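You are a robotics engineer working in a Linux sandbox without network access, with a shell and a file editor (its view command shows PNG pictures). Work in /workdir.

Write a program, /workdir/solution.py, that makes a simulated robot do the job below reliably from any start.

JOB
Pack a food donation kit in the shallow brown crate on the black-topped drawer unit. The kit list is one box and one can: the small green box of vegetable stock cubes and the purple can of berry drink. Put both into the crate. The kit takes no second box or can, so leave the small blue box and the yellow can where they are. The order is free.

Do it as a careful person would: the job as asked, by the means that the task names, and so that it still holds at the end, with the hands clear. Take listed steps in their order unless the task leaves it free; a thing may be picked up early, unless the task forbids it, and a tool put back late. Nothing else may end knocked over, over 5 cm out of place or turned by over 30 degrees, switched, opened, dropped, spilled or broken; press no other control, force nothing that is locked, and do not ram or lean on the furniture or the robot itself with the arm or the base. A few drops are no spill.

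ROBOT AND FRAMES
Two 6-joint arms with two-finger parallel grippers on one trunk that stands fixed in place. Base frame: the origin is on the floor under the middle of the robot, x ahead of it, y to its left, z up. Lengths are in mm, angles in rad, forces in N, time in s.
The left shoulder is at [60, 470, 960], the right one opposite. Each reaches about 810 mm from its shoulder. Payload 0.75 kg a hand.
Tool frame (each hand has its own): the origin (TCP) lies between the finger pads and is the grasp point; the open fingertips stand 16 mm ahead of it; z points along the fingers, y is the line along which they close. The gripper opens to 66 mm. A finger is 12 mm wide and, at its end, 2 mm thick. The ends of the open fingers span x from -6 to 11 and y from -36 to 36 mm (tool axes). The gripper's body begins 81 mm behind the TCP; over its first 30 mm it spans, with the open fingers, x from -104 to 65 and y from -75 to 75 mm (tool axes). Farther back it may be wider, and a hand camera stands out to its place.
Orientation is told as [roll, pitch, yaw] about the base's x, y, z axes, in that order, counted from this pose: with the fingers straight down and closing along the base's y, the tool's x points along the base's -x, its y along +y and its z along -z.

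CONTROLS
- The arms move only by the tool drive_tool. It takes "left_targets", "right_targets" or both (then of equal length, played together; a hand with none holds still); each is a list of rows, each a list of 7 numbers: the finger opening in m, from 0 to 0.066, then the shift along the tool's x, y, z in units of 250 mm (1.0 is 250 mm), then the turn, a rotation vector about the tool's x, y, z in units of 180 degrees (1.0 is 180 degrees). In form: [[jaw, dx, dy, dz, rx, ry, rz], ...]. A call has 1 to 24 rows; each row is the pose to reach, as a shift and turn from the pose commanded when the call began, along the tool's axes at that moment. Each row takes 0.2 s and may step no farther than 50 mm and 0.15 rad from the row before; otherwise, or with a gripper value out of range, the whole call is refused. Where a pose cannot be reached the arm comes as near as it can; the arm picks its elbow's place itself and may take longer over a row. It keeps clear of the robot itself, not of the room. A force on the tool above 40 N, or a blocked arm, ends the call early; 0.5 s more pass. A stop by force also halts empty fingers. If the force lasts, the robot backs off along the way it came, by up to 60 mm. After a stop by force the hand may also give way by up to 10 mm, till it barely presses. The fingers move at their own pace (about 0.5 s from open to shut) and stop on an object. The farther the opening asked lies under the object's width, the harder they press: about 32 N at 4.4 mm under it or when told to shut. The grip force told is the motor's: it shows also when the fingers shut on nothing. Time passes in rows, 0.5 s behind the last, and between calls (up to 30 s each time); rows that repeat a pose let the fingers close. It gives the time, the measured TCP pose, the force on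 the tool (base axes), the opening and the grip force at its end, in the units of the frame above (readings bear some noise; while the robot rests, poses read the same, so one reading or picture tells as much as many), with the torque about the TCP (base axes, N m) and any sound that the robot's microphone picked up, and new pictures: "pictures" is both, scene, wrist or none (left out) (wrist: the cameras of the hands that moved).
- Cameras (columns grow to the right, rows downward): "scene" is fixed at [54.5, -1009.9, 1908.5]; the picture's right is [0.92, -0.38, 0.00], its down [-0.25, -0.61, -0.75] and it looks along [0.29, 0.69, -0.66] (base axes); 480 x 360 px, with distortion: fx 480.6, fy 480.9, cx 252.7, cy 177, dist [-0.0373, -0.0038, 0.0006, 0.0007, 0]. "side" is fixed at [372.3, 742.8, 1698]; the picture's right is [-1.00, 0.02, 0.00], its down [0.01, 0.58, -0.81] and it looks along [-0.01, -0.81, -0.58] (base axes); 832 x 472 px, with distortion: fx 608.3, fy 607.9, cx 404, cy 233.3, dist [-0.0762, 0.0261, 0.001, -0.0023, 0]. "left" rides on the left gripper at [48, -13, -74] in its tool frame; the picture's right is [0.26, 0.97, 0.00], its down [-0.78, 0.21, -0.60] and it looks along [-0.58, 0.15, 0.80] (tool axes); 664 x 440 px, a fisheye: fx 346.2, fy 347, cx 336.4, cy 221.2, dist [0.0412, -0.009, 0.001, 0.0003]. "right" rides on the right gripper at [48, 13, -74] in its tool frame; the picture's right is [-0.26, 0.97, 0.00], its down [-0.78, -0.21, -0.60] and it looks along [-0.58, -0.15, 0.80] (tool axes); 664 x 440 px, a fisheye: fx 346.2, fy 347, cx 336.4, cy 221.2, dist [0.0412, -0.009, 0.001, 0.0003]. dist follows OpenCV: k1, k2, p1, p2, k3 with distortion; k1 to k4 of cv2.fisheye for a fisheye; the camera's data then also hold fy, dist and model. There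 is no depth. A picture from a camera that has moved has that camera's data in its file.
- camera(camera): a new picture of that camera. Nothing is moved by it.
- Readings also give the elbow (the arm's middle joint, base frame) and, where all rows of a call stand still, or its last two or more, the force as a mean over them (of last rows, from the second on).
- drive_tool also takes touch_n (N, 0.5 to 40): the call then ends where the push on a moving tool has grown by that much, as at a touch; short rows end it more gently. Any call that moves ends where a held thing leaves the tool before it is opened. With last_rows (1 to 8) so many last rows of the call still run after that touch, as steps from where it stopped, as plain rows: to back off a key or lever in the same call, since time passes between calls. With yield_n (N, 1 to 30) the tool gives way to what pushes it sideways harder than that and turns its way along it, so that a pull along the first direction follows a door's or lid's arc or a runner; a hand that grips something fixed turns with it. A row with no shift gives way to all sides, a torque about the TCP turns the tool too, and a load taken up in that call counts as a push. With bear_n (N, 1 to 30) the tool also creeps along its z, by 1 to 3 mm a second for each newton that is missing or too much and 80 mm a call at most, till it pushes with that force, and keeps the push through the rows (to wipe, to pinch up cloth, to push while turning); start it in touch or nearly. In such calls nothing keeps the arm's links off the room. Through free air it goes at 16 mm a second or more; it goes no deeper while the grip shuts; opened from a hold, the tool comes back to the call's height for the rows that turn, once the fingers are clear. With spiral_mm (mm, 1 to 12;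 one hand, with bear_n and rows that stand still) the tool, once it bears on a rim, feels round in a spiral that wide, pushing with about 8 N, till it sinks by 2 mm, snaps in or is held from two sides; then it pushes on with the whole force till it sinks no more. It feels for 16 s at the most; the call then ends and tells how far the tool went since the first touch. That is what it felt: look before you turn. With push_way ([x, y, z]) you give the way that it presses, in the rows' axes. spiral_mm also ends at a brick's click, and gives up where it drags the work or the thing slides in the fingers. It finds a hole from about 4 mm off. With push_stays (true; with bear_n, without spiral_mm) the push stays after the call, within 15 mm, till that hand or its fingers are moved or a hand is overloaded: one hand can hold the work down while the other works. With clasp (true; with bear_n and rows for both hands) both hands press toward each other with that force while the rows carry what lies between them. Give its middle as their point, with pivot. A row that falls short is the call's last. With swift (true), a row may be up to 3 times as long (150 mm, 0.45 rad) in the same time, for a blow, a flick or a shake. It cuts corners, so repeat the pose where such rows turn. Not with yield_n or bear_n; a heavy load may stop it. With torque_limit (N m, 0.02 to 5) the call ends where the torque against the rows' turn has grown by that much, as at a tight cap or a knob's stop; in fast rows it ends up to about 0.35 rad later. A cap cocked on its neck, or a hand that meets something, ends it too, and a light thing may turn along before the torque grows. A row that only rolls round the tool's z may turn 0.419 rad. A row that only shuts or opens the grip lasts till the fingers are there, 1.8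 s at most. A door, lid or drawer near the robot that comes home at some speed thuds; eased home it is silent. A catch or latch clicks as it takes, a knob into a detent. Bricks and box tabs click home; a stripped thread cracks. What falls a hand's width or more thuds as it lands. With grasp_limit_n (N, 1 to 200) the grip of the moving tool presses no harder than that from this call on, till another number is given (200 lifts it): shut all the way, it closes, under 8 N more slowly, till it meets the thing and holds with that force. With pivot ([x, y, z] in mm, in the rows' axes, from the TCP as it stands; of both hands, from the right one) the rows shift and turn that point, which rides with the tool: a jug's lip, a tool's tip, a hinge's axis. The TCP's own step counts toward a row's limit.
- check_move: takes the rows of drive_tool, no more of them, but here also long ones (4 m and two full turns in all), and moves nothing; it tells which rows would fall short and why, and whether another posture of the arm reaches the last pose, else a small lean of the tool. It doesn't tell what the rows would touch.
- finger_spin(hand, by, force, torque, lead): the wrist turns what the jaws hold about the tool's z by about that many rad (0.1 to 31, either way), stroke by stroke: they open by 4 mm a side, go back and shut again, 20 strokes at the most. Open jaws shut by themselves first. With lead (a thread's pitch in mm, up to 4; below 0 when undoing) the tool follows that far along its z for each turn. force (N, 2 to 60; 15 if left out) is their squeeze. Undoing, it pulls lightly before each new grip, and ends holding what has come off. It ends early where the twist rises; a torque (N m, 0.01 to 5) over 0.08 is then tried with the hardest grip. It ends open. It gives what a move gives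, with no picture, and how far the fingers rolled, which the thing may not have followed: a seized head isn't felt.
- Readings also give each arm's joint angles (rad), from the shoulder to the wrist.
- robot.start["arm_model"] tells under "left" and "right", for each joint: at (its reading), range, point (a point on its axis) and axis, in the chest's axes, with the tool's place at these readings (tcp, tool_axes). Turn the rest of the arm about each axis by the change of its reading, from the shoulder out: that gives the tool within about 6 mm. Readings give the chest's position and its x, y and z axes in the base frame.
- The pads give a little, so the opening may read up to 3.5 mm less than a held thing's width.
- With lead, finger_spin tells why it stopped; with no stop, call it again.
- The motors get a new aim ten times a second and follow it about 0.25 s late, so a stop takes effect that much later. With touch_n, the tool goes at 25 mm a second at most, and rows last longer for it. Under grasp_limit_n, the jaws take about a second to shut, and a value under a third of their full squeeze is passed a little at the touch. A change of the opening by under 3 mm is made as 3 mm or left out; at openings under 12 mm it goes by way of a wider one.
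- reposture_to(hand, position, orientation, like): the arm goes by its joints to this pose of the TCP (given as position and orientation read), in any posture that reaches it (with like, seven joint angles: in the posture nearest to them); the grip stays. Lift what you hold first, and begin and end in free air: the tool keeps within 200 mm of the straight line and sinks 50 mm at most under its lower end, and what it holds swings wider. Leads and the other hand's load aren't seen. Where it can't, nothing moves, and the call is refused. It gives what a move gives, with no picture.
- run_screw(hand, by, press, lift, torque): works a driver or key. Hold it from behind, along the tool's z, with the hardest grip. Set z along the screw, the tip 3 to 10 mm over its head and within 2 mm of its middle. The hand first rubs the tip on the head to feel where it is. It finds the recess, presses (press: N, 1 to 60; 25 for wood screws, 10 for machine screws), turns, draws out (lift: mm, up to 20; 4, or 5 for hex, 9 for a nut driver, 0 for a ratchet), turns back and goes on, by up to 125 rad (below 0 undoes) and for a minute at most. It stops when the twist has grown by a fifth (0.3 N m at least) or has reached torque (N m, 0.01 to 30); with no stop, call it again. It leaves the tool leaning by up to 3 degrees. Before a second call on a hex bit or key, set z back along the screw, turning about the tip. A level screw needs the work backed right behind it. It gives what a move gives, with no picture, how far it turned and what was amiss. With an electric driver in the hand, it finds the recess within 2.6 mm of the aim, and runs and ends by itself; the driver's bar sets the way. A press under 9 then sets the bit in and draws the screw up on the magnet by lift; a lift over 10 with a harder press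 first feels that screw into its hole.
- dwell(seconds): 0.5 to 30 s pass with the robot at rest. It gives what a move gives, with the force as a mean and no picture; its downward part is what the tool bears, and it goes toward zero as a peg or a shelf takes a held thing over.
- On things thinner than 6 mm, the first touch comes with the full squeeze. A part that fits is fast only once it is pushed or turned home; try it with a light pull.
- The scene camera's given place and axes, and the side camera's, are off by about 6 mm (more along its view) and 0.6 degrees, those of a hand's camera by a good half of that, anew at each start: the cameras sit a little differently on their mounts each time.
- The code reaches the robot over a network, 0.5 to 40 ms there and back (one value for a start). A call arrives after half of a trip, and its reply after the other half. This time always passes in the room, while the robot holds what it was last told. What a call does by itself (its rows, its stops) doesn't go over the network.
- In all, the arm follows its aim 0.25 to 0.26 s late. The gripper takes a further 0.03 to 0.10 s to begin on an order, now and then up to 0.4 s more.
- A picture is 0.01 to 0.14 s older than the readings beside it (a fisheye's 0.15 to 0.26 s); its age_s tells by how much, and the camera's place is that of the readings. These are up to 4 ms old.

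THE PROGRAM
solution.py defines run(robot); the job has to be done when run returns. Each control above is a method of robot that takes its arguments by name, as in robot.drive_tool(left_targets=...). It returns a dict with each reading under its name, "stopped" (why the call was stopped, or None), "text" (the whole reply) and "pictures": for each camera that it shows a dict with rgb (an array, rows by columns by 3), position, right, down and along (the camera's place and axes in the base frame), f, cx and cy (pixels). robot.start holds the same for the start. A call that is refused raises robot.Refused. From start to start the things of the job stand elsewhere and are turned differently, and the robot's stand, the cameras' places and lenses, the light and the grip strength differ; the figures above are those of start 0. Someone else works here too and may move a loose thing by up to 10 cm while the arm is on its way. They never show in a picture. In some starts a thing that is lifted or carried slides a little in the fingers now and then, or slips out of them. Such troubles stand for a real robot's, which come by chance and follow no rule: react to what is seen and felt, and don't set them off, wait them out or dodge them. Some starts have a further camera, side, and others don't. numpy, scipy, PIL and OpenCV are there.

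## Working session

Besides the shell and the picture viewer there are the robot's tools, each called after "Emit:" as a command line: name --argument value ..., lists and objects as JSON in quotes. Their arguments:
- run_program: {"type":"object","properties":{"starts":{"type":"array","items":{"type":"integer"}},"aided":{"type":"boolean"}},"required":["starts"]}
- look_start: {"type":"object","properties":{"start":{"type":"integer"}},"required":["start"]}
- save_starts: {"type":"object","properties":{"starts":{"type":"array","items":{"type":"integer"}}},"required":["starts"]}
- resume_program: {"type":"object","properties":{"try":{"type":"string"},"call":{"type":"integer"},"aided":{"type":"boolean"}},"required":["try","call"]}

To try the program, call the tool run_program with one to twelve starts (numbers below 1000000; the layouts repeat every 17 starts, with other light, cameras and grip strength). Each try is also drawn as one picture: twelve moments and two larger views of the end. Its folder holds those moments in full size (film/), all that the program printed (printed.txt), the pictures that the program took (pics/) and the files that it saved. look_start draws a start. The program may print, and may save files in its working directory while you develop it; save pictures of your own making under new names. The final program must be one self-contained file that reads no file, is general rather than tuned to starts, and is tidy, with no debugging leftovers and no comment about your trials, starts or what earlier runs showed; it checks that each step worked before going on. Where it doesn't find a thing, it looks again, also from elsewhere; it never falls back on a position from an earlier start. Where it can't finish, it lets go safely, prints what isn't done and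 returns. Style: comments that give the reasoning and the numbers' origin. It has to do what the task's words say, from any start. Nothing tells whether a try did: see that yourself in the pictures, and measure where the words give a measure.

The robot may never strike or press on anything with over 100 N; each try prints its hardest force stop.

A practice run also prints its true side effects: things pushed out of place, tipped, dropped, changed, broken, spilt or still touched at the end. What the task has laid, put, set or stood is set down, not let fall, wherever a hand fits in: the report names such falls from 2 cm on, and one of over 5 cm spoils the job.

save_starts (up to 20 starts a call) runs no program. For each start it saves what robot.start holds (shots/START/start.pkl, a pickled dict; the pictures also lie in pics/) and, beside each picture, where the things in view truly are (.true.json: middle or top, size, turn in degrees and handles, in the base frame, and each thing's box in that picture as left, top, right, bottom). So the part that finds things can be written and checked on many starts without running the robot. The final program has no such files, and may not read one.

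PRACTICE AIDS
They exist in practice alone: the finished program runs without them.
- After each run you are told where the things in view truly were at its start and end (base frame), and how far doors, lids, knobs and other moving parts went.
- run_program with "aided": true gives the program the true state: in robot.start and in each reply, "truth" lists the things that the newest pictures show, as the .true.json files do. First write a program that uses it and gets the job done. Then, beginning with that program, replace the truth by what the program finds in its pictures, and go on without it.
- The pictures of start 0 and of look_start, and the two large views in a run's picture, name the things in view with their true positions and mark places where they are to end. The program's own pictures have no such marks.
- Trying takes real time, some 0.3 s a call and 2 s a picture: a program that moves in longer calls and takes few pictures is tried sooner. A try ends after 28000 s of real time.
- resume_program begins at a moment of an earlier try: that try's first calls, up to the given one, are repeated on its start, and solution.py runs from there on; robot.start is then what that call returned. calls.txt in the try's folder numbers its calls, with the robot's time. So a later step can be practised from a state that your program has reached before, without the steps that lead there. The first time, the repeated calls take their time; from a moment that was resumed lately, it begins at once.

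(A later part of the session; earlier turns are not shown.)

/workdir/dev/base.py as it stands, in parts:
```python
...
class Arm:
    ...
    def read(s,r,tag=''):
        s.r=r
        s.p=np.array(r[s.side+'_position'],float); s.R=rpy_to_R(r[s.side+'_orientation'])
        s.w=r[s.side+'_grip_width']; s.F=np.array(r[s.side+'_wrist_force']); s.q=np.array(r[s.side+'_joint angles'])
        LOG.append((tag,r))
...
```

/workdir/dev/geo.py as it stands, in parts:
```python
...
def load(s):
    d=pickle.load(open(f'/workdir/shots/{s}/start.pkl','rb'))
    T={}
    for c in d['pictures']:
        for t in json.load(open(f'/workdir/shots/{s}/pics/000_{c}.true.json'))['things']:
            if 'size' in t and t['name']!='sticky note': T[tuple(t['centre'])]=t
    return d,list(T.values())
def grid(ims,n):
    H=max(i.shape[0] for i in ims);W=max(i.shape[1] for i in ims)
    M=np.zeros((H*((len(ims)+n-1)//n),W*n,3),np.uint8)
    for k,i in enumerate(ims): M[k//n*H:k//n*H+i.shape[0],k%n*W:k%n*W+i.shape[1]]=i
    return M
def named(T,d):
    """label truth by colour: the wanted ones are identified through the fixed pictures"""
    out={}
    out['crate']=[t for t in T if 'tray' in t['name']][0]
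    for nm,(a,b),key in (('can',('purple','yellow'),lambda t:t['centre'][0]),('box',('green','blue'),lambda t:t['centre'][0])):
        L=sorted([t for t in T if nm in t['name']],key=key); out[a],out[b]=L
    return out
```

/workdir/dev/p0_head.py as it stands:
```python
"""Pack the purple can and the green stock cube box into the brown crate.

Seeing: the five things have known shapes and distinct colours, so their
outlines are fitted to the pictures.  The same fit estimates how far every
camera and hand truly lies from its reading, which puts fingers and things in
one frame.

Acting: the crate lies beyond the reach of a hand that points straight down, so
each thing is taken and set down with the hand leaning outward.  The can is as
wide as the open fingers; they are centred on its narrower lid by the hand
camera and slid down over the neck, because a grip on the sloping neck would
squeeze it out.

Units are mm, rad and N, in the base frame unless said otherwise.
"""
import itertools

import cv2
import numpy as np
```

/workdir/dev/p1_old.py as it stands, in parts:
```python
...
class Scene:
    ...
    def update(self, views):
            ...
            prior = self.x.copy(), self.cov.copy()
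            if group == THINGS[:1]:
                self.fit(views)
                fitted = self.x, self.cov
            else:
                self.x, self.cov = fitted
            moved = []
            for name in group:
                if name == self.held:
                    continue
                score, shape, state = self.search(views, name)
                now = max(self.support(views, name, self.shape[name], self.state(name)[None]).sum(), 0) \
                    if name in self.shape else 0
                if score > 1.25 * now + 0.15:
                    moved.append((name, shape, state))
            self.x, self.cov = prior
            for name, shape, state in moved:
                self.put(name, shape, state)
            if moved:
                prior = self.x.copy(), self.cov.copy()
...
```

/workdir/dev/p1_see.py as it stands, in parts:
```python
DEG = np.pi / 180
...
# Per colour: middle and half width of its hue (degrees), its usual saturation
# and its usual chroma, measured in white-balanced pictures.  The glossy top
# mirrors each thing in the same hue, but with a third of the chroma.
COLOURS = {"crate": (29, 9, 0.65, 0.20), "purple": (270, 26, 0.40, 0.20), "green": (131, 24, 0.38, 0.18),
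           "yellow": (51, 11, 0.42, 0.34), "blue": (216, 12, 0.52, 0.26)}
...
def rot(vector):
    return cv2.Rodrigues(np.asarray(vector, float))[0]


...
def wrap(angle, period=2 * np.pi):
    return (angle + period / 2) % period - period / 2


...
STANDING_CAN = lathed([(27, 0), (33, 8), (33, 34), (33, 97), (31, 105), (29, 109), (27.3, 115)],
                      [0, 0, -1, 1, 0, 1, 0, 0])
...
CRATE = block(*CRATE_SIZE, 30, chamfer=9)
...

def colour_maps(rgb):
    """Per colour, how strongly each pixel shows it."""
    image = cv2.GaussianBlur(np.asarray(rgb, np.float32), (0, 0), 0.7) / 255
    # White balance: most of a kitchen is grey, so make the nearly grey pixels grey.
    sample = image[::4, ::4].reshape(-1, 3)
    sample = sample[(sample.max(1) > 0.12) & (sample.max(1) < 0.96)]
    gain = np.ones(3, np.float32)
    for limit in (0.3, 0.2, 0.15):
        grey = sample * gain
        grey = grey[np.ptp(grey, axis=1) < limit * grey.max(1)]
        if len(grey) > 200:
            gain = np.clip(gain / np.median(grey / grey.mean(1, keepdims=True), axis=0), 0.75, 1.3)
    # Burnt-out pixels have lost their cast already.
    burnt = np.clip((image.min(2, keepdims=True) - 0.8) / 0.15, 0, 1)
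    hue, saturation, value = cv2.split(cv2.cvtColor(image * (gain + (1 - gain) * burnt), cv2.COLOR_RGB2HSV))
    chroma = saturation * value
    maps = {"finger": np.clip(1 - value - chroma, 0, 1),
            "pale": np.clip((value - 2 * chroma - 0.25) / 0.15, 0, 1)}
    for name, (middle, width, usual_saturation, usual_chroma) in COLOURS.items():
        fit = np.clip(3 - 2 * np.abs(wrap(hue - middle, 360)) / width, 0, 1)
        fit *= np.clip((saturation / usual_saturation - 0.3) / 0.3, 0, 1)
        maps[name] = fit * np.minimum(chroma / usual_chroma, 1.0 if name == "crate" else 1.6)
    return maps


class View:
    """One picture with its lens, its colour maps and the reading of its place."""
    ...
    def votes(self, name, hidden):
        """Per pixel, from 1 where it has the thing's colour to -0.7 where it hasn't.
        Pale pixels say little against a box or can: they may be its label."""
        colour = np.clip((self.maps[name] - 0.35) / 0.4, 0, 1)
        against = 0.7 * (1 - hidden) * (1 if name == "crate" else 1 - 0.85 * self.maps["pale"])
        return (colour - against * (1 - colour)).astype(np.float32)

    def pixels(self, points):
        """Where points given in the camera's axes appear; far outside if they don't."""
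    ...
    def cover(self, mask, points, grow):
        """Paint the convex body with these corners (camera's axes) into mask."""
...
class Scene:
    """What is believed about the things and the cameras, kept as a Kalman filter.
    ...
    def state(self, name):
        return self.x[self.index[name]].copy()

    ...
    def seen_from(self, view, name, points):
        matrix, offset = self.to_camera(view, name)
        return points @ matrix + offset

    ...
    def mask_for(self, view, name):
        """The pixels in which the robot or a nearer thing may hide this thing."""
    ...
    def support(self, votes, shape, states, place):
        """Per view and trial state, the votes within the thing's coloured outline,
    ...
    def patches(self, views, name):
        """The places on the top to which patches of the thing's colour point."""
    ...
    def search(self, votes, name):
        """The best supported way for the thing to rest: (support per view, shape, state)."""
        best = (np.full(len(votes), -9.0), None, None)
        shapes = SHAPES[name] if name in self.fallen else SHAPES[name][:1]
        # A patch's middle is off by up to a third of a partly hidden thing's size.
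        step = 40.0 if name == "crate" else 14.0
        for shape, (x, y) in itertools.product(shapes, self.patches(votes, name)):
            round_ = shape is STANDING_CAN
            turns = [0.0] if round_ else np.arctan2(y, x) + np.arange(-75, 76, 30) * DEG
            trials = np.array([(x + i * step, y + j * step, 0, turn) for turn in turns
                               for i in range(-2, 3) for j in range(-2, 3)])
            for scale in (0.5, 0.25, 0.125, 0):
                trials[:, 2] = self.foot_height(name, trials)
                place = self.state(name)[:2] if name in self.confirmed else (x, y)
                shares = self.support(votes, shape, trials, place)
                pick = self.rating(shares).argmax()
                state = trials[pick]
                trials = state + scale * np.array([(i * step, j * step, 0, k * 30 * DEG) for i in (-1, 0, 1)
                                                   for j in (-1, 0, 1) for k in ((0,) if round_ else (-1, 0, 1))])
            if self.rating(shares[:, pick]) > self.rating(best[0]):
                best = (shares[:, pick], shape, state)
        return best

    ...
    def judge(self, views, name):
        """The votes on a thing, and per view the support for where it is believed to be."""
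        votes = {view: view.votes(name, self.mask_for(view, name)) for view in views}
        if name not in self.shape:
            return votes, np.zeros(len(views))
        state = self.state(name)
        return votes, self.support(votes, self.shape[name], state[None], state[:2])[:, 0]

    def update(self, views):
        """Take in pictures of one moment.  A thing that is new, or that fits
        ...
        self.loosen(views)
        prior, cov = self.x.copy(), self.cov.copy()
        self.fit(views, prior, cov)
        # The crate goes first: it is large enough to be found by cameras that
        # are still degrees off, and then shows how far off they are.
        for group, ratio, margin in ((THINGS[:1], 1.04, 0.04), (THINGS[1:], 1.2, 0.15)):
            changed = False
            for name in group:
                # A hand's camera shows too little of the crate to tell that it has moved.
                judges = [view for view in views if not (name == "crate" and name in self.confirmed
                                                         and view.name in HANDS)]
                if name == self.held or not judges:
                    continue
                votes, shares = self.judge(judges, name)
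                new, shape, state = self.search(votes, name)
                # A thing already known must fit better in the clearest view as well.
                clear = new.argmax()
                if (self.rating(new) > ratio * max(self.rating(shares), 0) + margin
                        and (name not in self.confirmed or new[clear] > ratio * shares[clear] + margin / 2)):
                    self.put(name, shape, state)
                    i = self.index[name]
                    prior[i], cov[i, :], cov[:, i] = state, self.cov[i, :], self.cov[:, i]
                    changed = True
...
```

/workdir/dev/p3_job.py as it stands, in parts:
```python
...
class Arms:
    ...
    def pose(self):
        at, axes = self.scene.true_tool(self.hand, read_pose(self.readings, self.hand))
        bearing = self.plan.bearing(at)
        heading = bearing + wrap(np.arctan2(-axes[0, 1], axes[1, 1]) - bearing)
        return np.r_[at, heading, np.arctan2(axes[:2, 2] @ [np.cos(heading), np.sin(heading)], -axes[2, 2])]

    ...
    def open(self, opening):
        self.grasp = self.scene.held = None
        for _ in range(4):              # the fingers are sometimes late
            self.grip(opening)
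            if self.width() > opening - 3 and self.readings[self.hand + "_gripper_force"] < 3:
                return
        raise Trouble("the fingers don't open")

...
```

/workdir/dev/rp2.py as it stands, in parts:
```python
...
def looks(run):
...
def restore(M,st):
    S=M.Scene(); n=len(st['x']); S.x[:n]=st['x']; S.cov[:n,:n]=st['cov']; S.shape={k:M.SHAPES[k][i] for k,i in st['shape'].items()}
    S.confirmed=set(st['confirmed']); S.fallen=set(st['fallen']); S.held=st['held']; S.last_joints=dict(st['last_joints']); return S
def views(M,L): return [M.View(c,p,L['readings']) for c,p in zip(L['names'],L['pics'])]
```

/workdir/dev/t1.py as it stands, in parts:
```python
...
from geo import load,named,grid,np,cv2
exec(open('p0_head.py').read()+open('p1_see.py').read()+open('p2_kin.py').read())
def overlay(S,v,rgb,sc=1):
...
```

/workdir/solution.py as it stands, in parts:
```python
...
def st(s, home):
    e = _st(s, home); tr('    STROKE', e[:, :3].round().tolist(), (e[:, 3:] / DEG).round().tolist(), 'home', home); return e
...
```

```bash
cd /workdir/dev; cat > ec2.py <<'E'
import sys,t1 as M,rp2,numpy as np,cv2
from geo import load,named,grid
ims=[]
for a in sys.argv[1:]:
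    run,k=a.split(':'); s=int(run.split('start')[1]); d,T=load(s); c=named(T,d)['crate']
    truth=np.array([*c['centre'][:2],(c['yaw']%180)*M.DEG]); L=rp2.looks(run)[int(k)]
    S=rp2.restore(M,L['before']); i=S.index['crate']; S.x[i[3]]=truth[2]+M.wrap(S.x[i[3]]-truth[2],np.pi)
    if np.linalg.norm(S.x[i[:2]]-truth[:2])>15: S.x[i[[0,1,3]]]=truth
    V=[v for v in rp2.views(M,L) if v.name!='side']
    se=S.search
    def search(votes,name):
        r=se(votes,name)
        if name=='crate': print(a,'new',np.round(r[0]*100),r[2],'old',np.round(100*S.judge(list(votes),name)[1]),S.state(name))
        return r
    S.search=search
    S.update(V); print(S.state('crate'),truth)
    v=V[1]; vo=v.votes('crate',S.mask_for(v,'crate'))
    ims+=[M.overlay(S,v,L['pics'][1]['rgb']),cv2.cvtColor(np.clip(vo*127+128,0,255).astype(np.uint8),cv2.COLOR_GRAY2BGR),cv2.resize(M.overlay(S,V[0],L['pics'][0]['rgb']),(480,360))]
cv2.imwrite('t.png',grid(ims,3))
E
python ec2.py 009_start7:8 010_start15:9 010_start15:14
```

```text
009_start7:8 new [85.] [445.4 390.  905.    1.5] old [77.] [445.1 405.9 905.2   1.5]
[442.9 380.3 905.1   1.5] [446.  406.    1.5]
010_start15:9 new [77.] [642.8 -92.1 905.    0.8] old [70.] [663.  -61.3 905.8   0.8]
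[643.3 -82.9 905.5   0.8] [660.  -54.    0.8]
010_start15:14 new [102.] [644.7 -81.6 905.    1. ] old [90.] [667.1 -65.8 905.3   0.8]
[638.8 -74.8 905.1   0.9] [660.  -54.    0.8]
```

View /workdir/dev/t.png

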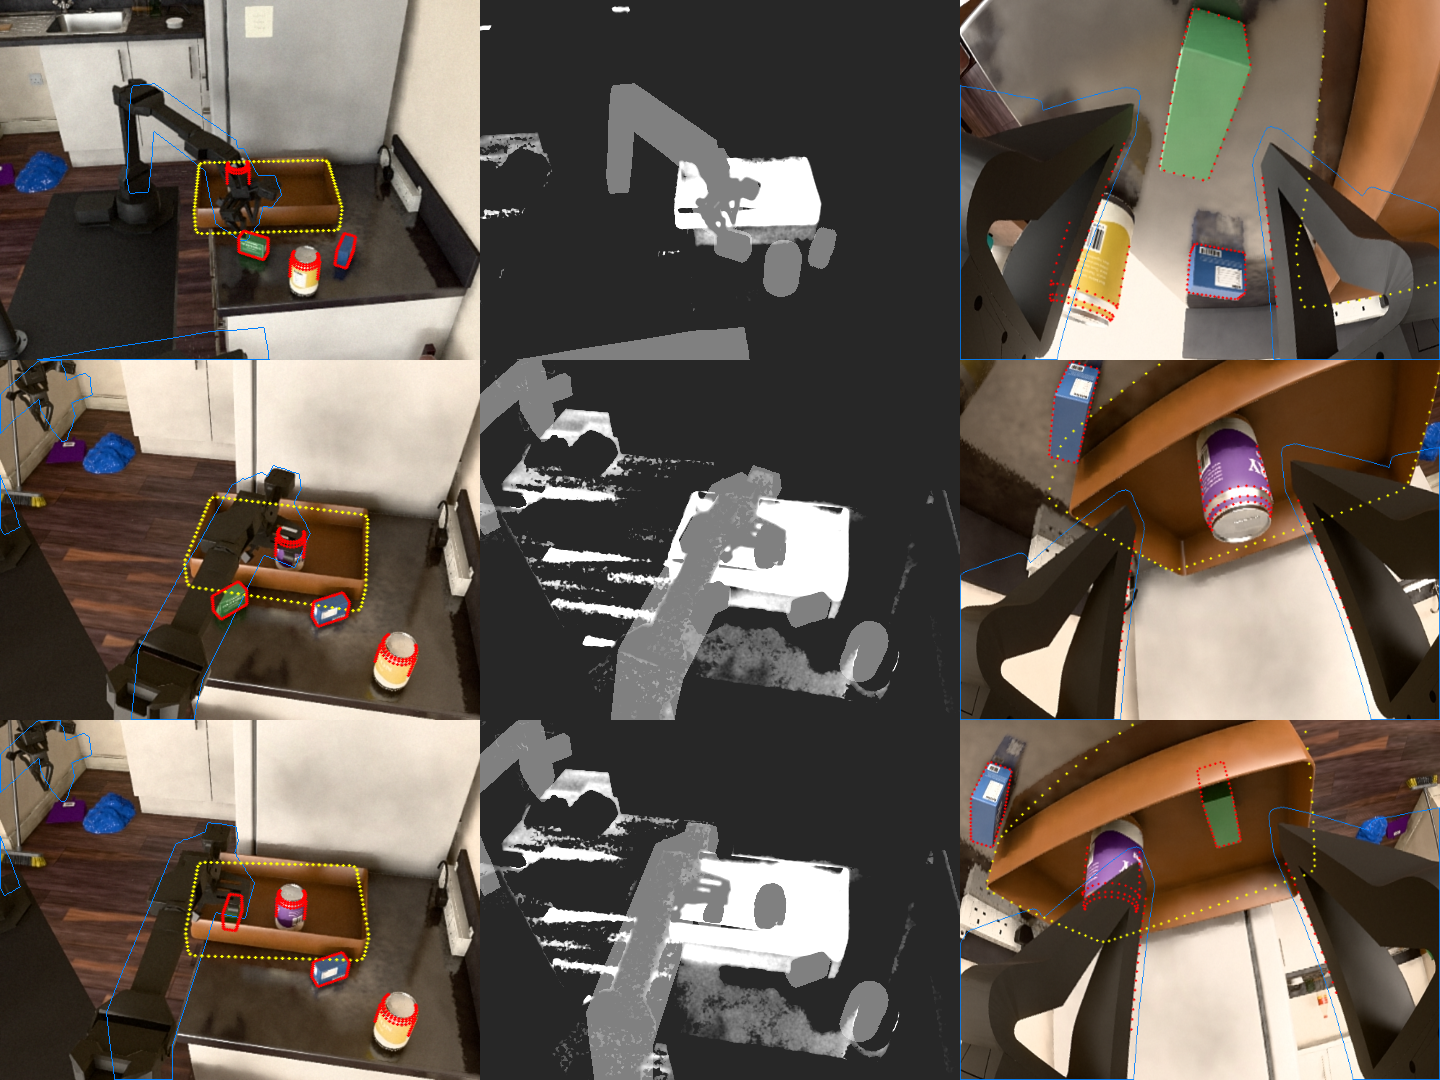

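```bash
cd /workdir/dev; cat > cs.py <<'E'
import t1 as M,numpy as np,cv2,pickle
from geo import load,named,grid
src=open('p1_see.py').read(); a=src.index('def colour_maps'); b=src.index('    maps = {"finger"')
G=dict(np=np,cv2=cv2); exec(src[a:b]+'    return hue,saturation,chroma\n',G); hsv=G['colour_maps']
out=[]; ims=[]
for s in range(0,57):
    try: d,T=load(s)
    except Exception: continue
    N=named(T,d); h='left' if s%17==7 else 'right'
    V=[M.View(c,d['pictures'][c],d) for c in ('scene','side',h) if c in d['pictures']]
    S=M.Scene(); S.update(V); row=f'{s:2d} '
    for v in V[:-1]:
        H,Sa,C=hsv(d['pictures'][v.name]['rgb']); hid=S.mask_for(v,'crate')>0
        def m(P):
            k=np.zeros(v.size,np.uint8); v.cover(k,S.seen_from(v,'crate',P),0) if 0 else cv2.fillConvexPoly(k,cv2.convexHull(v.pixels(S.seen_from(v,'crate',P)).astype(np.int32)),1); return k
        c=m(M.CRATE.corners); r=m(M.CRATE.corners*[1,1,-.7]); ker=np.ones((5,5),np.uint8)
        hue=np.abs(H-29)<12
        ins=(cv2.erode(c,ker)>0)&~hid&hue&(Sa>.2); ref=(r>0)&(cv2.dilate(c,ker)==0)&~hid&hue
        rim=ins&(cv2.erode(c,np.ones((15,15),np.uint8))==0)
        q=lambda X,k,p:'/'.join(f'{x*100:2.0f}' for x in np.percentile(X[k],p)) if k.sum()>30 else '  -  '
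        row+=f"| {v.name[:2]} crate s {q(Sa,ins,[10,50])} c {q(C,ins,[10,50,90])} rim s {q(Sa,rim,[10,50])} c {q(C,rim,[10,50])} refl s {q(Sa,ref,[50,90])} c {q(C,ref,[50,90])} "
    print(row,flush=True)
E
python cs.py
```

```text
 0 | sc crate s 64/86 c 14/18/21 rim s 54/89 c 14/18 refl s 76/91 c  8/ 9 | si crate s 69/79 c 19/25/26 rim s 60/93 c 16/25 refl s 85/94 c  8/12 
 1 | sc crate s 66/72 c 26/31/34 rim s 63/90 c 25/34 refl s  6/87 c  4/10 | si crate s 70/78 c 18/22/24 rim s 59/92 c 18/23 refl s 90/95 c  6/ 7 
 2 | sc crate s 62/75 c 19/23/26 rim s 51/87 c 16/25 refl s 66/75 c 10/11 | si crate s 75/84 c 17/22/25 rim s 70/90 c 16/21 refl s 78/88 c  8/ 9 
 3 | sc crate s 53/79 c 18/23/28 rim s 49/74 c 16/25 refl s 73/83 c 10/11 | si crate s 65/71 c 18/22/28 rim s 69/77 c 19/25 refl s 53/71 c  7/ 8 
 4 | sc crate s 46/52 c 19/22/30 rim s 60/88 c 19/30 refl s   -   c   -   | si crate s 63/78 c 22/26/30 rim s 58/68 c 24/27 refl s 65/84 c 11/12 
 5 | sc crate s 66/71 c 17/20/25 rim s 69/81 c 16/21 refl s  4/12 c  2/ 4 | si crate s 63/72 c 17/21/24 rim s 74/92 c 15/23 refl s   -   c   -   
 6 | sc crate s 59/65 c 22/25/29 rim s 60/87 c 22/29 refl s 62/85 c  9/11 | si crate s 74/83 c 22/28/32 rim s 62/83 c 22/29 refl s 74/95 c 11/12 
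 7 | sc crate s 42/84 c 18/25/29 rim s 34/79 c 16/22 refl s 64/80 c 10/12 | si crate s 44/83 c 17/23/26 rim s 35/75 c 15/20 refl s 62/78 c  9/11 
 8 | sc crate s 72/77 c 16/20/25 rim s 75/84 c 15/20 refl s 78/86 c  9/10 | si crate s 63/74 c 18/22/29 rim s 48/77 c 18/26 refl s 66/78 c 10/11 
 9 | sc crate s 69/75 c 22/25/28 rim s 69/78 c 21/26 refl s 74/83 c 11/12 | si crate s 64/76 c 21/26/31 rim s 69/90 c 23/31 refl s   -   c   -   
10 | sc crate s 65/82 c 15/21/25 rim s 74/94 c 13/21 refl s 44/86 c  4/ 6 | si crate s 73/82 c 24/27/35 rim s 67/77 c 25/33 refl s 80/92 c 12/14 
11 | sc crate s 49/55 c 21/26/33 rim s 75/86 c 24/34 refl s   -   c   -   | si crate s 69/74 c 15/19/25 rim s 75/85 c 16/21 refl s 82/88 c  7/ 8 
12 | sc crate s 43/62 c 23/29/34 rim s 35/68 c 23/29 refl s 36/52 c 10/11 | si crate s 58/68 c 20/23/30 rim s 58/72 c 17/23 refl s   -   c   -   
13 | sc crate s 46/65 c 19/24/28 rim s 33/86 c 15/25 refl s   -   c   -   | si crate s 69/81 c 23/28/33 rim s 63/77 c 25/33 refl s 73/84 c 10/11 
14 | sc crate s 71/76 c 19/23/26 rim s 72/81 c 18/23 refl s 51/91 c  4/ 6 | si crate s 51/60 c 18/22/28 rim s 57/89 c 18/28 refl s   -   c   -   
15 | sc crate s 41/78 c 22/27/34 rim s 28/72 c 20/26 refl s 74/87 c 14/15 | si crate s 68/78 c 22/27/30 rim s 60/75 c 23/27 refl s   -   c   -   
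16 | sc crate s 65/73 c 16/20/24 rim s 69/89 c 15/22 refl s   -   c   -   | si crate s 50/58 c 19/24/31 rim s 67/87 c 20/32 refl s   -   c   -   
17 | sc crate s 69/77 c 24/27/34 rim s 68/74 c 28/33 refl s 66/80 c 11/13 | si crate s 66/82 c 17/23/25 rim s 68/92 c 15/24 refl s 81/92 c  7/11 
18 | sc crate s 67/78 c 26/30/33 rim s 64/73 c 26/32 refl s 58/82 c 10/12 | si crate s 49/67 c 21/25/29 rim s 40/75 c 19/23 refl s   -   c   -   
19 | sc crate s 66/73 c 24/29/33 rim s 62/79 c 21/30 refl s 56/71 c 10/11 | si crate s 65/73 c 19/23/27 rim s 69/91 c 19/26 refl s 73/82 c 10/11 
20 | sc crate s 33/71 c 17/21/27 rim s 24/73 c 15/24 refl s 55/82 c  9/12 | si crate s 66/75 c 15/20/26 rim s 79/90 c 18/23 refl s   -   c   -   
21 | sc crate s 75/82 c 15/20/21 rim s 77/93 c 15/21 refl s 86/93 c  8/ 9 | si crate s 41/81 c 18/24/29 rim s 30/85 c 16/25 refl s 74/90 c 11/13 
22 | sc crate s 62/68 c 25/29/31 rim s 57/82 c 25/31 refl s  4/86 c  3/ 8 | si crate s 59/72 c 21/27/33 rim s 53/71 c 19/29 refl s 69/86 c 12/13 
23 | sc crate s 67/74 c 18/21/26 rim s 66/84 c 19/25 refl s 74/87 c  9/10 | si crate s 61/80 c 16/21/29 rim s 51/82 c 14/26 refl s 72/83 c  9/10 
24 | sc crate s 42/78 c 19/24/27 rim s 38/68 c 17/23 refl s 50/62 c  8/10 | si crate s 64/68 c 24/27/32 rim s 59/73 c 22/27 refl s  6/ 9 c  4/ 4 
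25 | sc crate s 74/80 c 18/22/27 rim s 75/89 c 17/21 refl s 84/92 c  9/10 | si crate s 53/61 c 19/24/30 rim s 82/91 c 25/31 refl s   -   c   -   
26 | sc crate s 63/71 c 20/24/27 rim s 68/91 c 18/26 refl s 69/77 c 10/11 | si crate s 67/76 c 18/22/25 rim s 56/83 c 18/23 refl s 68/82 c  8/ 9 
27 | sc crate s 64/70 c 19/23/25 rim s 67/89 c 18/24 refl s  2/80 c  1/ 5 | si crate s 70/79 c 23/28/32 rim s 62/77 c 23/30 refl s 67/83 c 10/11 
28 | sc crate s 68/78 c 20/25/27 rim s 54/84 c 18/22 refl s 70/94 c  7/ 8 | si crate s 50/88 c 17/23/26 rim s 35/86 c 11/18 refl s 82/94 c 11/12 
29 | sc crate s 41/67 c 21/26/30 rim s 29/71 c 19/24 refl s 50/70 c 11/12 | si crate s 61/70 c 20/24/32 rim s 60/79 c 18/27 refl s  3/ 5 c  2/ 3 
30 | sc crate s 67/75 c 18/22/26 rim s 58/80 c 18/24 refl s 58/82 c  7/ 8 | si crate s 60/69 c 16/20/24 rim s 50/88 c 13/22 refl s 73/83 c  9/ 9 
31 | sc crate s 70/76 c 22/26/29 rim s 71/91 c 21/27 refl s 62/91 c  7/ 8 | si crate s 72/84 c 22/27/29 rim s 66/77 c 23/28 refl s 70/87 c 10/11 
32 | sc crate s 32/77 c 16/23/27 rim s 23/73 c 15/23 refl s 65/82 c 10/11 | si crate s 66/77 c 21/27/34 rim s 66/84 c 21/29 refl s  3/87 c  2/ 8 
33 | sc crate s 53/68 c 24/29/32 rim s 43/72 c 22/28 refl s 40/55 c  9/10 | si crate s 44/50 c 20/25/33 rim s 63/84 c 21/34 refl s   -   c   -   
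34 | sc crate s 47/55 c 19/23/30 rim s 56/84 c 20/30 refl s   -   c   -   | si crate s 63/70 c 21/25/28 rim s 62/89 c 18/27 refl s 71/81 c 10/11 
35 | sc crate s 64/69 c 18/21/25 rim s 66/75 c 19/23 refl s  4/61 c  2/ 4 | si crate s 57/72 c 18/22/28 rim s 48/63 c 16/24 refl s 81/90 c  9/10 
36 | sc crate s 69/74 c 19/22/29 rim s 65/76 c 17/28 refl s 80/92 c 11/12 | si crate s 65/71 c 19/24/26 rim s 65/85 c 20/26 refl s 79/87 c 11/12 
37 | sc crate s 68/80 c 21/25/28 rim s 63/72 c 21/25 refl s   -   c   -   | si crate s 34/78 c 14/21/26 rim s 67/87 c 17/22 refl s 68/85 c 11/14 
38 | sc crate s 65/72 c 15/18/20 rim s 63/93 c 14/19 refl s 74/84 c  7/ 8 | si crate s 39/45 c 18/21/26 rim s 64/87 c 19/29 refl s   -   c   -   
39 | sc crate s 75/81 c 15/19/24 rim s 73/85 c 16/19 refl s 43/94 c  3/ 4 | si crate s 50/82 c 17/23/32 rim s 36/85 c 20/25 refl s 68/84 c 12/12 
40 | sc crate s 65/71 c 18/21/24 rim s 65/77 c 17/21 refl s 69/78 c  8/ 9 | si crate s 69/82 c 19/24/27 rim s 59/82 c 18/24 refl s 65/79 c  9/10 
41 | sc crate s 61/85 c 19/26/30 rim s 52/84 c 18/23 refl s 63/82 c 10/10 | si crate s 67/73 c 19/22/24 rim s 63/76 c 18/21 refl s   -   c   -   
42 | sc crate s 67/73 c 13/17/21 rim s 80/93 c 15/19 refl s   -   c   -   | si crate s 67/80 c 18/24/29 rim s 57/73 c 20/27 refl s 69/84 c 10/11 
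43 | sc crate s 41/71 c 18/26/30 rim s 28/78 c 15/23 refl s 38/62 c  9/ 9 | si crate s 62/68 c 19/23/26 rim s 66/89 c 17/25 refl s 67/71 c  9/10 
44 | sc crate s 66/71 c 19/22/27 rim s 68/82 c 17/24 refl s   -   c   -   | si crate s 66/77 c 21/25/30 rim s 61/69 c 21/28 refl s 71/87 c 10/11 
45 | sc crate s 55/72 c 20/24/31 rim s 39/74 c 17/27 refl s 69/89 c 11/15 | si crate s 70/76 c 16/20/30 rim s 68/81 c 17/23 refl s 77/85 c 10/11 
46 | sc crate s 63/69 c 22/27/30 rim s 54/90 c 22/30 refl s  2/ 9 c  2/ 5 | si crate s 41/58 c 20/28/33 rim s 46/69 c 23/30 refl s 40/56 c 10/11 
47 | sc crate s 76/88 c 20/24/29 rim s 74/83 c 22/27 refl s 76/90 c 10/11 | si crate s 73/79 c 17/22/23 rim s 74/92 c 17/23 refl s 85/91 c  9/10 
48 | sc crate s 55/62 c 19/25/28 rim s 58/90 c 18/28 refl s   -   c   -   | si crate s 68/74 c 19/23/28 rim s 68/78 c 20/25 refl s   -   c   -   
49 | sc crate s 52/79 c 14/19/24 rim s 61/94 c 15/23 refl s 39/51 c 11/15 | si crate s 37/77 c 17/24/29 rim s 63/88 c 18/26 refl s 68/87 c 11/13 
50 | sc crate s 64/76 c 23/28/32 rim s 65/91 c 23/31 refl s 29/95 c  6/10 | si crate s 59/82 c 21/25/35 rim s 47/85 c 24/29 refl s 86/95 c 15/17 
51 | sc crate s 56/69 c 17/21/24 rim s 37/91 c 14/23 refl s 63/70 c  9/10 | si crate s 70/80 c 22/26/29 rim s 66/76 c 21/28 refl s 60/72 c  8/10 
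52 | sc crate s 42/75 c 20/24/32 rim s 34/63 c 18/24 refl s 82/92 c 12/15 | si crate s 67/72 c 24/28/37 rim s 65/78 c 26/33 refl s  8/68 c  5/ 8 
53 | sc crate s 66/73 c 17/19/27 rim s 67/77 c 16/22 refl s 67/76 c  9/10 | si crate s 69/76 c 15/18/26 rim s 60/78 c 13/24 refl s 76/89 c  8/ 9 
54 | sc crate s 70/77 c 18/22/26 rim s 74/84 c 17/23 refl s 74/90 c  7/ 9 | si crate s 66/83 c 19/24/29 rim s 58/76 c 19/27 refl s 86/92 c 11/13 
55 | sc crate s 66/72 c 20/23/28 rim s 67/78 c 21/26 refl s 76/83 c 10/12 | si crate s 60/81 c 21/27/31 rim s 50/67 c 21/28 refl s 67/82 c 12/13 
56 | sc crate s 58/72 c 20/25/29 rim s 49/67 c 18/27 refl s 75/91 c 10/12 | si crate s 59/63 c 23/27/32 rim s 61/70 c 23/31 refl s  3/ 4 c  2/ 3 
```

```bash
cd /workdir/dev; python - <<'E'
s=open('p1_see.py').read()
s=s.replace('''        maps[name] = fit * np.minimum(chroma / usual_chroma, 1.0 if name == "crate" else 1.6)
''','''        maps[name] = fit * np.minimum(chroma / usual_chroma, 1.6)
        if name == "crate":
            # Its mirror image has half its chroma in any light, and its shaded parts three quarters.
            level = np.median(np.r_[chroma[(fit > 0.9) & (chroma > 0.15)], [usual_chroma] * 300])
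            maps[name] = fit * np.clip((chroma / np.float32(level) - 0.42) / 0.3, 0, 1)
''')
s=s.replace('"crate": (29, 9, 0.65, 0.20)','"crate": (29, 9, 0.65, 0.23)')
open('p1_see.py','w').write(s)
E
cat > ecall.sh <<'E'
R1="008_start1 008_start2 008_start3 008_start4 008_start5 008_start6 008_start8 009_start7 009_start10 009_start11 009_start12 009_start13"; R2=$(cd ../runs; ls -d 010_*); 
(OMP_NUM_THREADS=1 python ec.py $1 $R1 > e1.txt 2>&1 &  OMP_NUM_THREADS=1 python ec.py $1 $R2 013_start11 > e2.txt 2>&1; wait); cat e1.txt e2.txt
E
time bash ecall.sh still
```

```text
008_start1 8/1 8/0 8/0 8/0 8/0 7/0 6/0 6/0 7/0 7/0
008_start2 3/0 3/0 3/0 4/0 3/0 3/0 3/0 2/0 3/1 1/0
008_start3 10/1 10/1 9/1 10/1 9/0 10/0 9/0 7/1 7/1 6/1 6/1 6/0 5/0
008_start4 5/0 5/0 5/0 4/0 2/0 3/0 2/0 2/1 2/0 2/1
008_start5 8/0 8/0 9/0 9/0 10/0 9/0 9/0 9/0 10/0 10/0
008_start6 2/0 2/0 2/0 2/0 1/0 3/0 3/0 3/0 4/0 3/0
008_start8 1/1 2/0 2/0 5/0 6/0 6/1 7/1 7/1 6/1 7/1 7/1 8/1 8/1
009_start7 4/0 2/0 1/0 2/0 2/0 3/0 2/0 1/0 2/0 4/0 5/0 5/0
009_start10 10/0 6/0 5/0 3/1 3/1 4/0 5/0 5/0 4/1 2/0 2/0
009_start11 1/0 2/0 2/0 2/0 3/0 2/0 3/0 4/0 4/0 4/0 4/0 4/0 5/0 5/0 5/0
009_start12 5/1 4/1 4/1 4/1 5/0 5/0 5/0 5/0 5/0 5/0 5/0
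009_start13 4/0 4/1 5/1 4/1 4/1 5/1 5/1 4/1 3/0 5/1 4/0
010_start14 0/0 0/0 0/0 1/0 1/0 1/0 0/0 1/0 1/0 1/0 1/0
010_start15 8/0 7/0 7/0 8/0 8/0 8/0 9/0 6/0 8/0 4/0 3/0 3/0 13/0 12/1 8/0
010_start16 4/1 2/1 2/1
010_start17 2/0 2/0 2/0 2/0 3/0 3/0 1/0 1/0 1/0 1/0 2/0
010_start18 1/0 0/0 0/0 0/0 1/0 1/0 1/0 2/0 1/0 1/0 1/0
010_start19 5/1 5/1 6/1 5/1 6/1 6/1 5/1 6/1 5/1 5/1 6/1 5/1 4/1 5/1
010_start20 7/0 9/0 9/0 8/0 6/1 7/0 8/0 8/0 8/0 8/0 8/0 8/0 7/0 7/0
010_start21 5/0 4/0 4/0 4/0 3/0 2/0 2/0 3/0 3/0 3/0 3/0 3/0 3/0 3/0
010_start22 1/1 1/1 1/1 1/1 1/1 1/0 1/0 1/0 2/0 2/0 3/0
010_start23 3/0 2/0 2/0 2/0 2/0 1/0 1/0 1/0 1/0 1/0 1/0
010_start24 2/0 3/0 3/0 5/1 5/1 6/0 5/0 5/1 5/0 7/0 8/0 6/0 5/1 5/0
010_start25 4/0 2/0 2/0 2/0 3/0 3/0 3/0 5/0 5/1 6/0 6/0 7/0 7/0 8/1
013_start11 2/0 2/0 3/0
real	0m37.844s
user	1m13.099s
sys	0m1.151s
```

```bash
cd /workdir/dev; time bash ecall.sh moved
```

```text
008_start1 8/1 9/0 9/0 9/0 8/0 6/0 5/0 6/1 8/0 8/0
008_start2 3/0 3/0 2/0 6/1 4/0 3/1 2/0 2/0 3/1 1/0
008_start3 11/1 11/1 9/1 10/1 10/0 10/0 9/1 7/1 8/1 7/1 7/1 6/0 5/0
008_start4 5/0 5/0 5/0 4/0 2/0 3/0 2/0 2/1 2/0 2/1
008_start5 9/0 9/0 9/0 9/0 10/0 9/0 10/0 9/0 10/0 10/0
008_start6 2/0 1/0 2/0 2/0 1/0 3/0 3/0 2/0 4/0 3/1
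008_start8 1/1 3/0 2/0 5/0 6/0 6/1 7/1 7/1 6/1 7/1 8/1 8/1 8/1
009_start7 3/0 12/1 3/0 3/0 3/0 3/0 1/0 1/0 4/0 4/0 5/0 5/0
009_start10 10/1 3/0 1/0 93/39 1/1 4/0 6/0 5/0 1/0 1/0 2/0
009_start11 33/1 2/0 2/0 19/5 2/0 3/0 4/0 4/0 4/0 3/0 4/0 4/0 5/0 4/0 5/0
009_start12 5/1 5/1 5/1 5/1 5/0 5/0 6/0 6/0 4/0 5/0 5/0
009_start13 3/0 5/1 6/2 6/2 3/1 5/1 6/1 5/2 1/0 6/1 3/0
010_start14 1/0 0/0 1/0 2/1 2/0 1/0 1/0 2/0 2/0 1/0 1/0
010_start15 8/0 6/0 6/1 8/1 8/0 8/0 10/0 56/8 12/0 43/4 12/1 12/1 13/0 12/1 13/0
010_start16 3/0 1/1 1/1
010_start17 2/0 2/0 2/0 3/0 2/0 3/0 1/0 1/1 2/0 1/0 2/1
010_start18 1/0 2/0 0/0 1/0 1/0 1/0 1/0 2/0 1/0 1/0 1/0
010_start19 5/1 5/1 6/1 5/1 6/1 6/1 5/1 6/1 6/181 6/1 6/1 5/1 5/1 7/1
010_start20 7/0 9/0 9/1 7/0 108/89 8/0 40/2 9/0 8/0 9/0 9/0 39/8 7/0 8/0
010_start21 5/1 4/0 4/0 4/0 2/0 2/0 4/0 3/0 3/0 3/0 4/0 4/0 4/0 4/0
010_start22 1/1 1/1 1/1 0/1 2/1 2/0 1/0 1/0 3/1 2/0 3/0
010_start23 3/0 2/0 2/0 3/1 2/0 1/0 1/0 1/0 4/2 1/0 1/0
010_start24 5/1 5/1 3/0 5/1 5/1 6/0 4/0 4/0 5/0 7/0 8/0 5/1 5/1 5/0
010_start25 4/0 2/0 1/0 2/0 3/0 3/0 4/0 5/0 6/1 6/0 7/0 8/0 5/1 8/1
013_start11 2/0 3/0 3/0
real	0m53.350s
user	1m42.285s
sys	0m1.060s
```

```bash
cd /workdir/dev; python - <<'E'
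s=open('p1_see.py').read()
s=s.replace('''        for shape, (x, y) in itertools.product(shapes, self.patches(votes, name)):
            round_ = shape is STANDING_CAN
            turns = [0.0] if round_ else np.arctan2(y, x) + np.arange(-75, 76, 30) * DEG
''','''        # The arm cuts the crate's patch into pieces, so a known crate is sought around its last pose.
        known = name == "crate" and name in self.confirmed
        seeds = [self.state(name)[:2]] if known else self.patches(votes, name)
        for shape, (x, y) in itertools.product(shapes, seeds):
            round_ = shape is STANDING_CAN
            turns = ([0.0] if round_ else self.state(name)[3] + np.arange(-15, 16, 15) * DEG if known
                     else np.arctan2(y, x) + np.arange(-75, 76, 30) * DEG)
''')
open('p1_see.py','w').write(s)
E
bash ecall.sh moved | grep -E " [0-9]*(1[4-9]|[2-9][0-9])/|/[0-9]*[3-9]"; cp p1_see.py p1_see.v3; python - <<'E'
s=open('p1_see.py').read()
a=s.index("                # A hand's camera shows too little"); b=s.index("                new, shape, state = self.search")
s=s[:a]+'''                if name == self.held:
                    continue
                votes, shares = self.judge(views, name)
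'''+s[b:]
open('p1_see.py','w').write(s)
E
echo with hand; bash ecall.sh moved | grep -E " [0-9]*(1[4-9]|[2-9][0-9])/|/[0-9]*[3-9]"; echo still;  bash ecall.sh still | grep -E " [0-9]*(1[4-9]|[2-9][0-9])/|/[0-9]*[3-9]"
```

```text
009_start10 10/1 57/7 93/39 20/3 2/1 4/0 45/9 138/2 2/0 144/1 54/1
009_start11 33/1 2/0 2/0 19/5 3/0 3/0 4/0 4/0 4/0 3/0 4/0 4/0 5/1 5/0 5/0
010_start15 8/0 6/0 5/0 7/1 8/0 8/0 10/0 56/8 12/0 43/4 12/1 12/1 13/0 12/0 13/0
with hand
008_start4 5/0 5/0 5/0 4/0 2/0 2/0 2/0 11/4 2/0 40/5
008_start5 9/0 9/0 9/0 9/0 10/0 9/0 10/0 9/0 25/2 10/0
009_start10 11/1 46/1 1/0 2/1 2/1 4/0 6/0 50/2 1/0 1/0 2/0
009_start11 1/0 3/0 50/8 19/5 3/0 4/0 115/2 4/0 4/0 3/0 4/0 39/21 5/0 5/0 5/0
010_start15 8/0 6/0 27/21 8/1 8/0 40/3 10/0 56/8 12/0 43/4 12/1 12/1 13/0 39/8 13/0
010_start20 7/0 9/0 9/1 7/0 5/1 8/0 40/2 9/0 8/0 9/0 9/0 9/1 7/0 8/0
010_start21 5/1 4/0 4/0 4/0 2/0 2/0 4/0 3/0 3/0 3/0 66/7 4/0 4/0 4/0
still
```

```bash
cd /workdir/dev; cp p1_see.v3 p1_see.py; python ec2.py 009_start10:1 009_start10:3 009_start10:8 
```

```text
009_start10:1 new [66.] [603.4 -78.3 905.    0.8] old [60.] [613.4 -68.3 906.    0.8]
[613.4 -68.3 906.    0.8] [607.  -76.    0.9]
009_start10:3 new [66.] [600.9 -78.6 905.    0.9] old [62.] [610.9 -73.6 905.8   0.9]
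[610.9 -73.6 905.8   0.9] [607.  -76.    0.9]
009_start10:8 new [56.] [590.8 -82.7 905.    0.7] old [55.] [610.8 -72.7 906.3   0.9]
[610.8 -72.7 906.3   0.9] [607.  -76.    0.9]
```

View /workdir/dev/t.png

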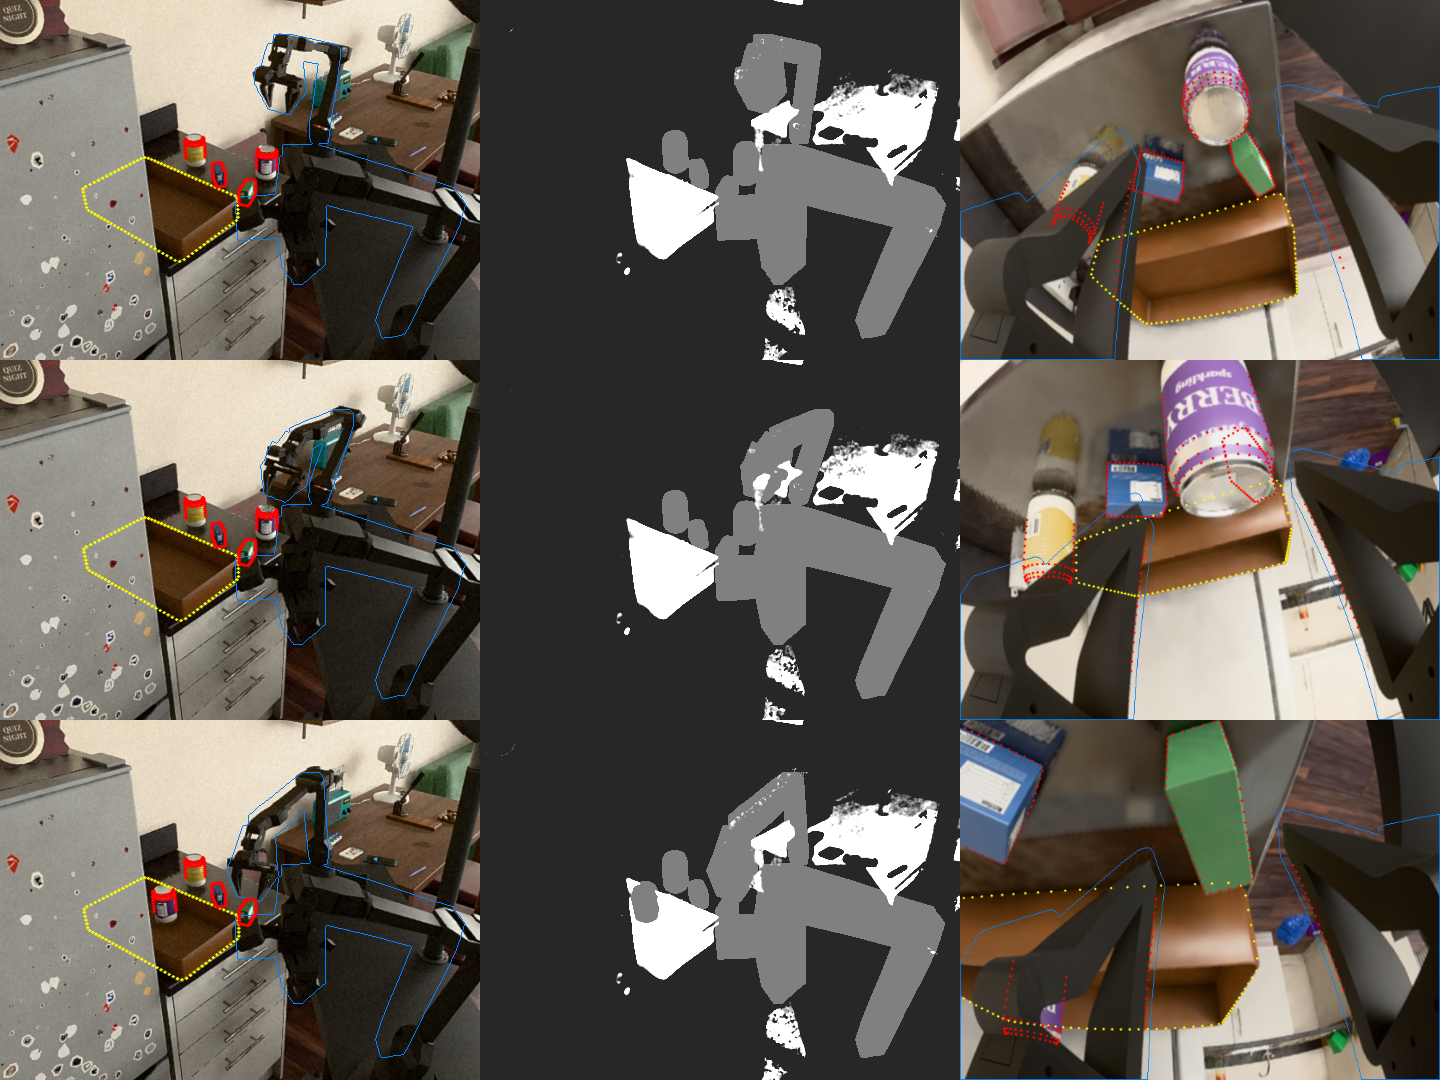

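```bash
cd /workdir/dev; cat > ec3.py <<'E'
import sys,t1 as M,rp2,numpy as np,cv2
from geo import load,named,grid
rng=np.random.default_rng(1)
for run in sys.argv[1:]:
  s=int(run.split('start')[1]); d,T=load(s); c=named(T,d)['crate']
  truth=np.array([*c['centre'][:2],(c['yaw']%180)*M.DEG])
  for k,L in list(enumerate(rp2.looks(run)))[1:]*2:
    S=rp2.restore(M,L['before']); i=S.index['crate']; S.x[i[3]]=truth[2]+M.wrap(S.x[i[3]]-truth[2],np.pi)
    if np.linalg.norm(S.x[i[:2]]-truth[:2])>15: S.x[i[[0,1,3]]]=truth
    a=truth[2]+rng.choice([0,np.pi])+rng.normal(0,.6); S.x[i[:2]]+=rng.uniform(25,70)*np.array([np.cos(a),np.sin(a)]); S.x[i[3]]+=rng.normal(0,.1)
    V=[v for v in rp2.views(M,L) if v.name!='side']; se=S.search; msg=[]
    rel=lambda st: np.round(np.r_[(st[:2]-truth[:2])@M.rot(truth[2]*M.UP)[:2,:2],(st[3]-truth[2])/M.DEG])
    def search(votes,name):
        r=se(votes,name)
        if name=='crate':
            t=np.array([[*truth[:2],905,truth[2]]])
            msg.append(f"new {r[0]*100} {rel(r[2])} old {100*S.judge(list(votes),name)[1]} {rel(S.state(name))} truth {100*S.support(votes,M.CRATE,t,truth[:2])[:,0]} cam {S.state('scene')[:3]} {S.state('scene')[3:]/M.DEG}")
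        return r
    S.search=search; S.update(V)
    e=rel(S.state('crate'))
    if np.hypot(*e[:2])>15: print(run,k,msg[0],'->',e)
E
python ec3.py 009_start10 009_start11 010_start15
```

```text
009_start10 4 new [61.5] [ -7. 101.   2.] old [47.7] [40.  9. -2.] truth [61.] cam [-2.6  4.3 -3.2] [ 0.2  0.1 -0.2] -> [-11. 100.  13.]
009_start10 7 new [53.4] [-5. 77. -1.] old [31.3] [ 53.  48. -16.] truth [55.8] cam [-1.8  8.6 -3.9] [ 0.1  0.3 -0.1] -> [ 4. 64.  1.]
009_start10 9 new [54.2] [-78.  30. -39.] old [50.3] [-23.  -2.  -6.] truth [52.3] cam [-1.8 10.1 -3.2] [ 0.1  0.3 -0.1] -> [-23.  -2.  -6.]
009_start10 11 new [50.2] [-8. 72. -3.] old [27.6] [ 46. -13.   1.] truth [47.7] cam [-1.3 10.  -2.3] [ 0.1  0.3 -0.2] -> [ 3. 40.  1.]
009_start10 3 new [61.7] [-38.  40. -21.] old [48.9] [37. -1.  1.] truth [64.1] cam [-2.9  4.4 -3.2] [ 0.2  0.2 -0.2] -> [-41.  20. -14.]
009_start10 4 new [62.] [-8. 77. -0.] old [49.5] [37.  3.  3.] truth [61.2] cam [-2.6  4.8 -3.3] [ 0.2  0.2 -0.2] -> [-2. 77.  2.]
009_start10 5 new [57.8] [-11.  68.  -2.] old [51.9] [-22.   5.  -6.] truth [55.9] cam [-1.9  5.1 -3.7] [ 0.2  0.2 -0.2] -> [-23.   6.  -6.]
009_start10 6 new [55.8] [-39.  35. -16.] old [51.7] [-41.   0.  -1.] truth [56.2] cam [-1.9  7.9 -4.5] [ 0.1  0.3 -0.1] -> [-41.   0.  -1.]
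009_start10 8 new [56.1] [-9. 72. -3.] old [42.4] [39.  1.  1.] truth [56.1] cam [-1.6  9.8 -3.5] [ 0.1  0.3 -0.1] -> [ 3. 74.  2.]
010_start15 4 new [55.3] [-5.  4.  1.] old [49.3] [-19.  11.  -2.] truth [53.3] cam [ 5.6  1.9 -2. ] [-0.2  0.3 -0.4] -> [-19.  11.  -2.]
```

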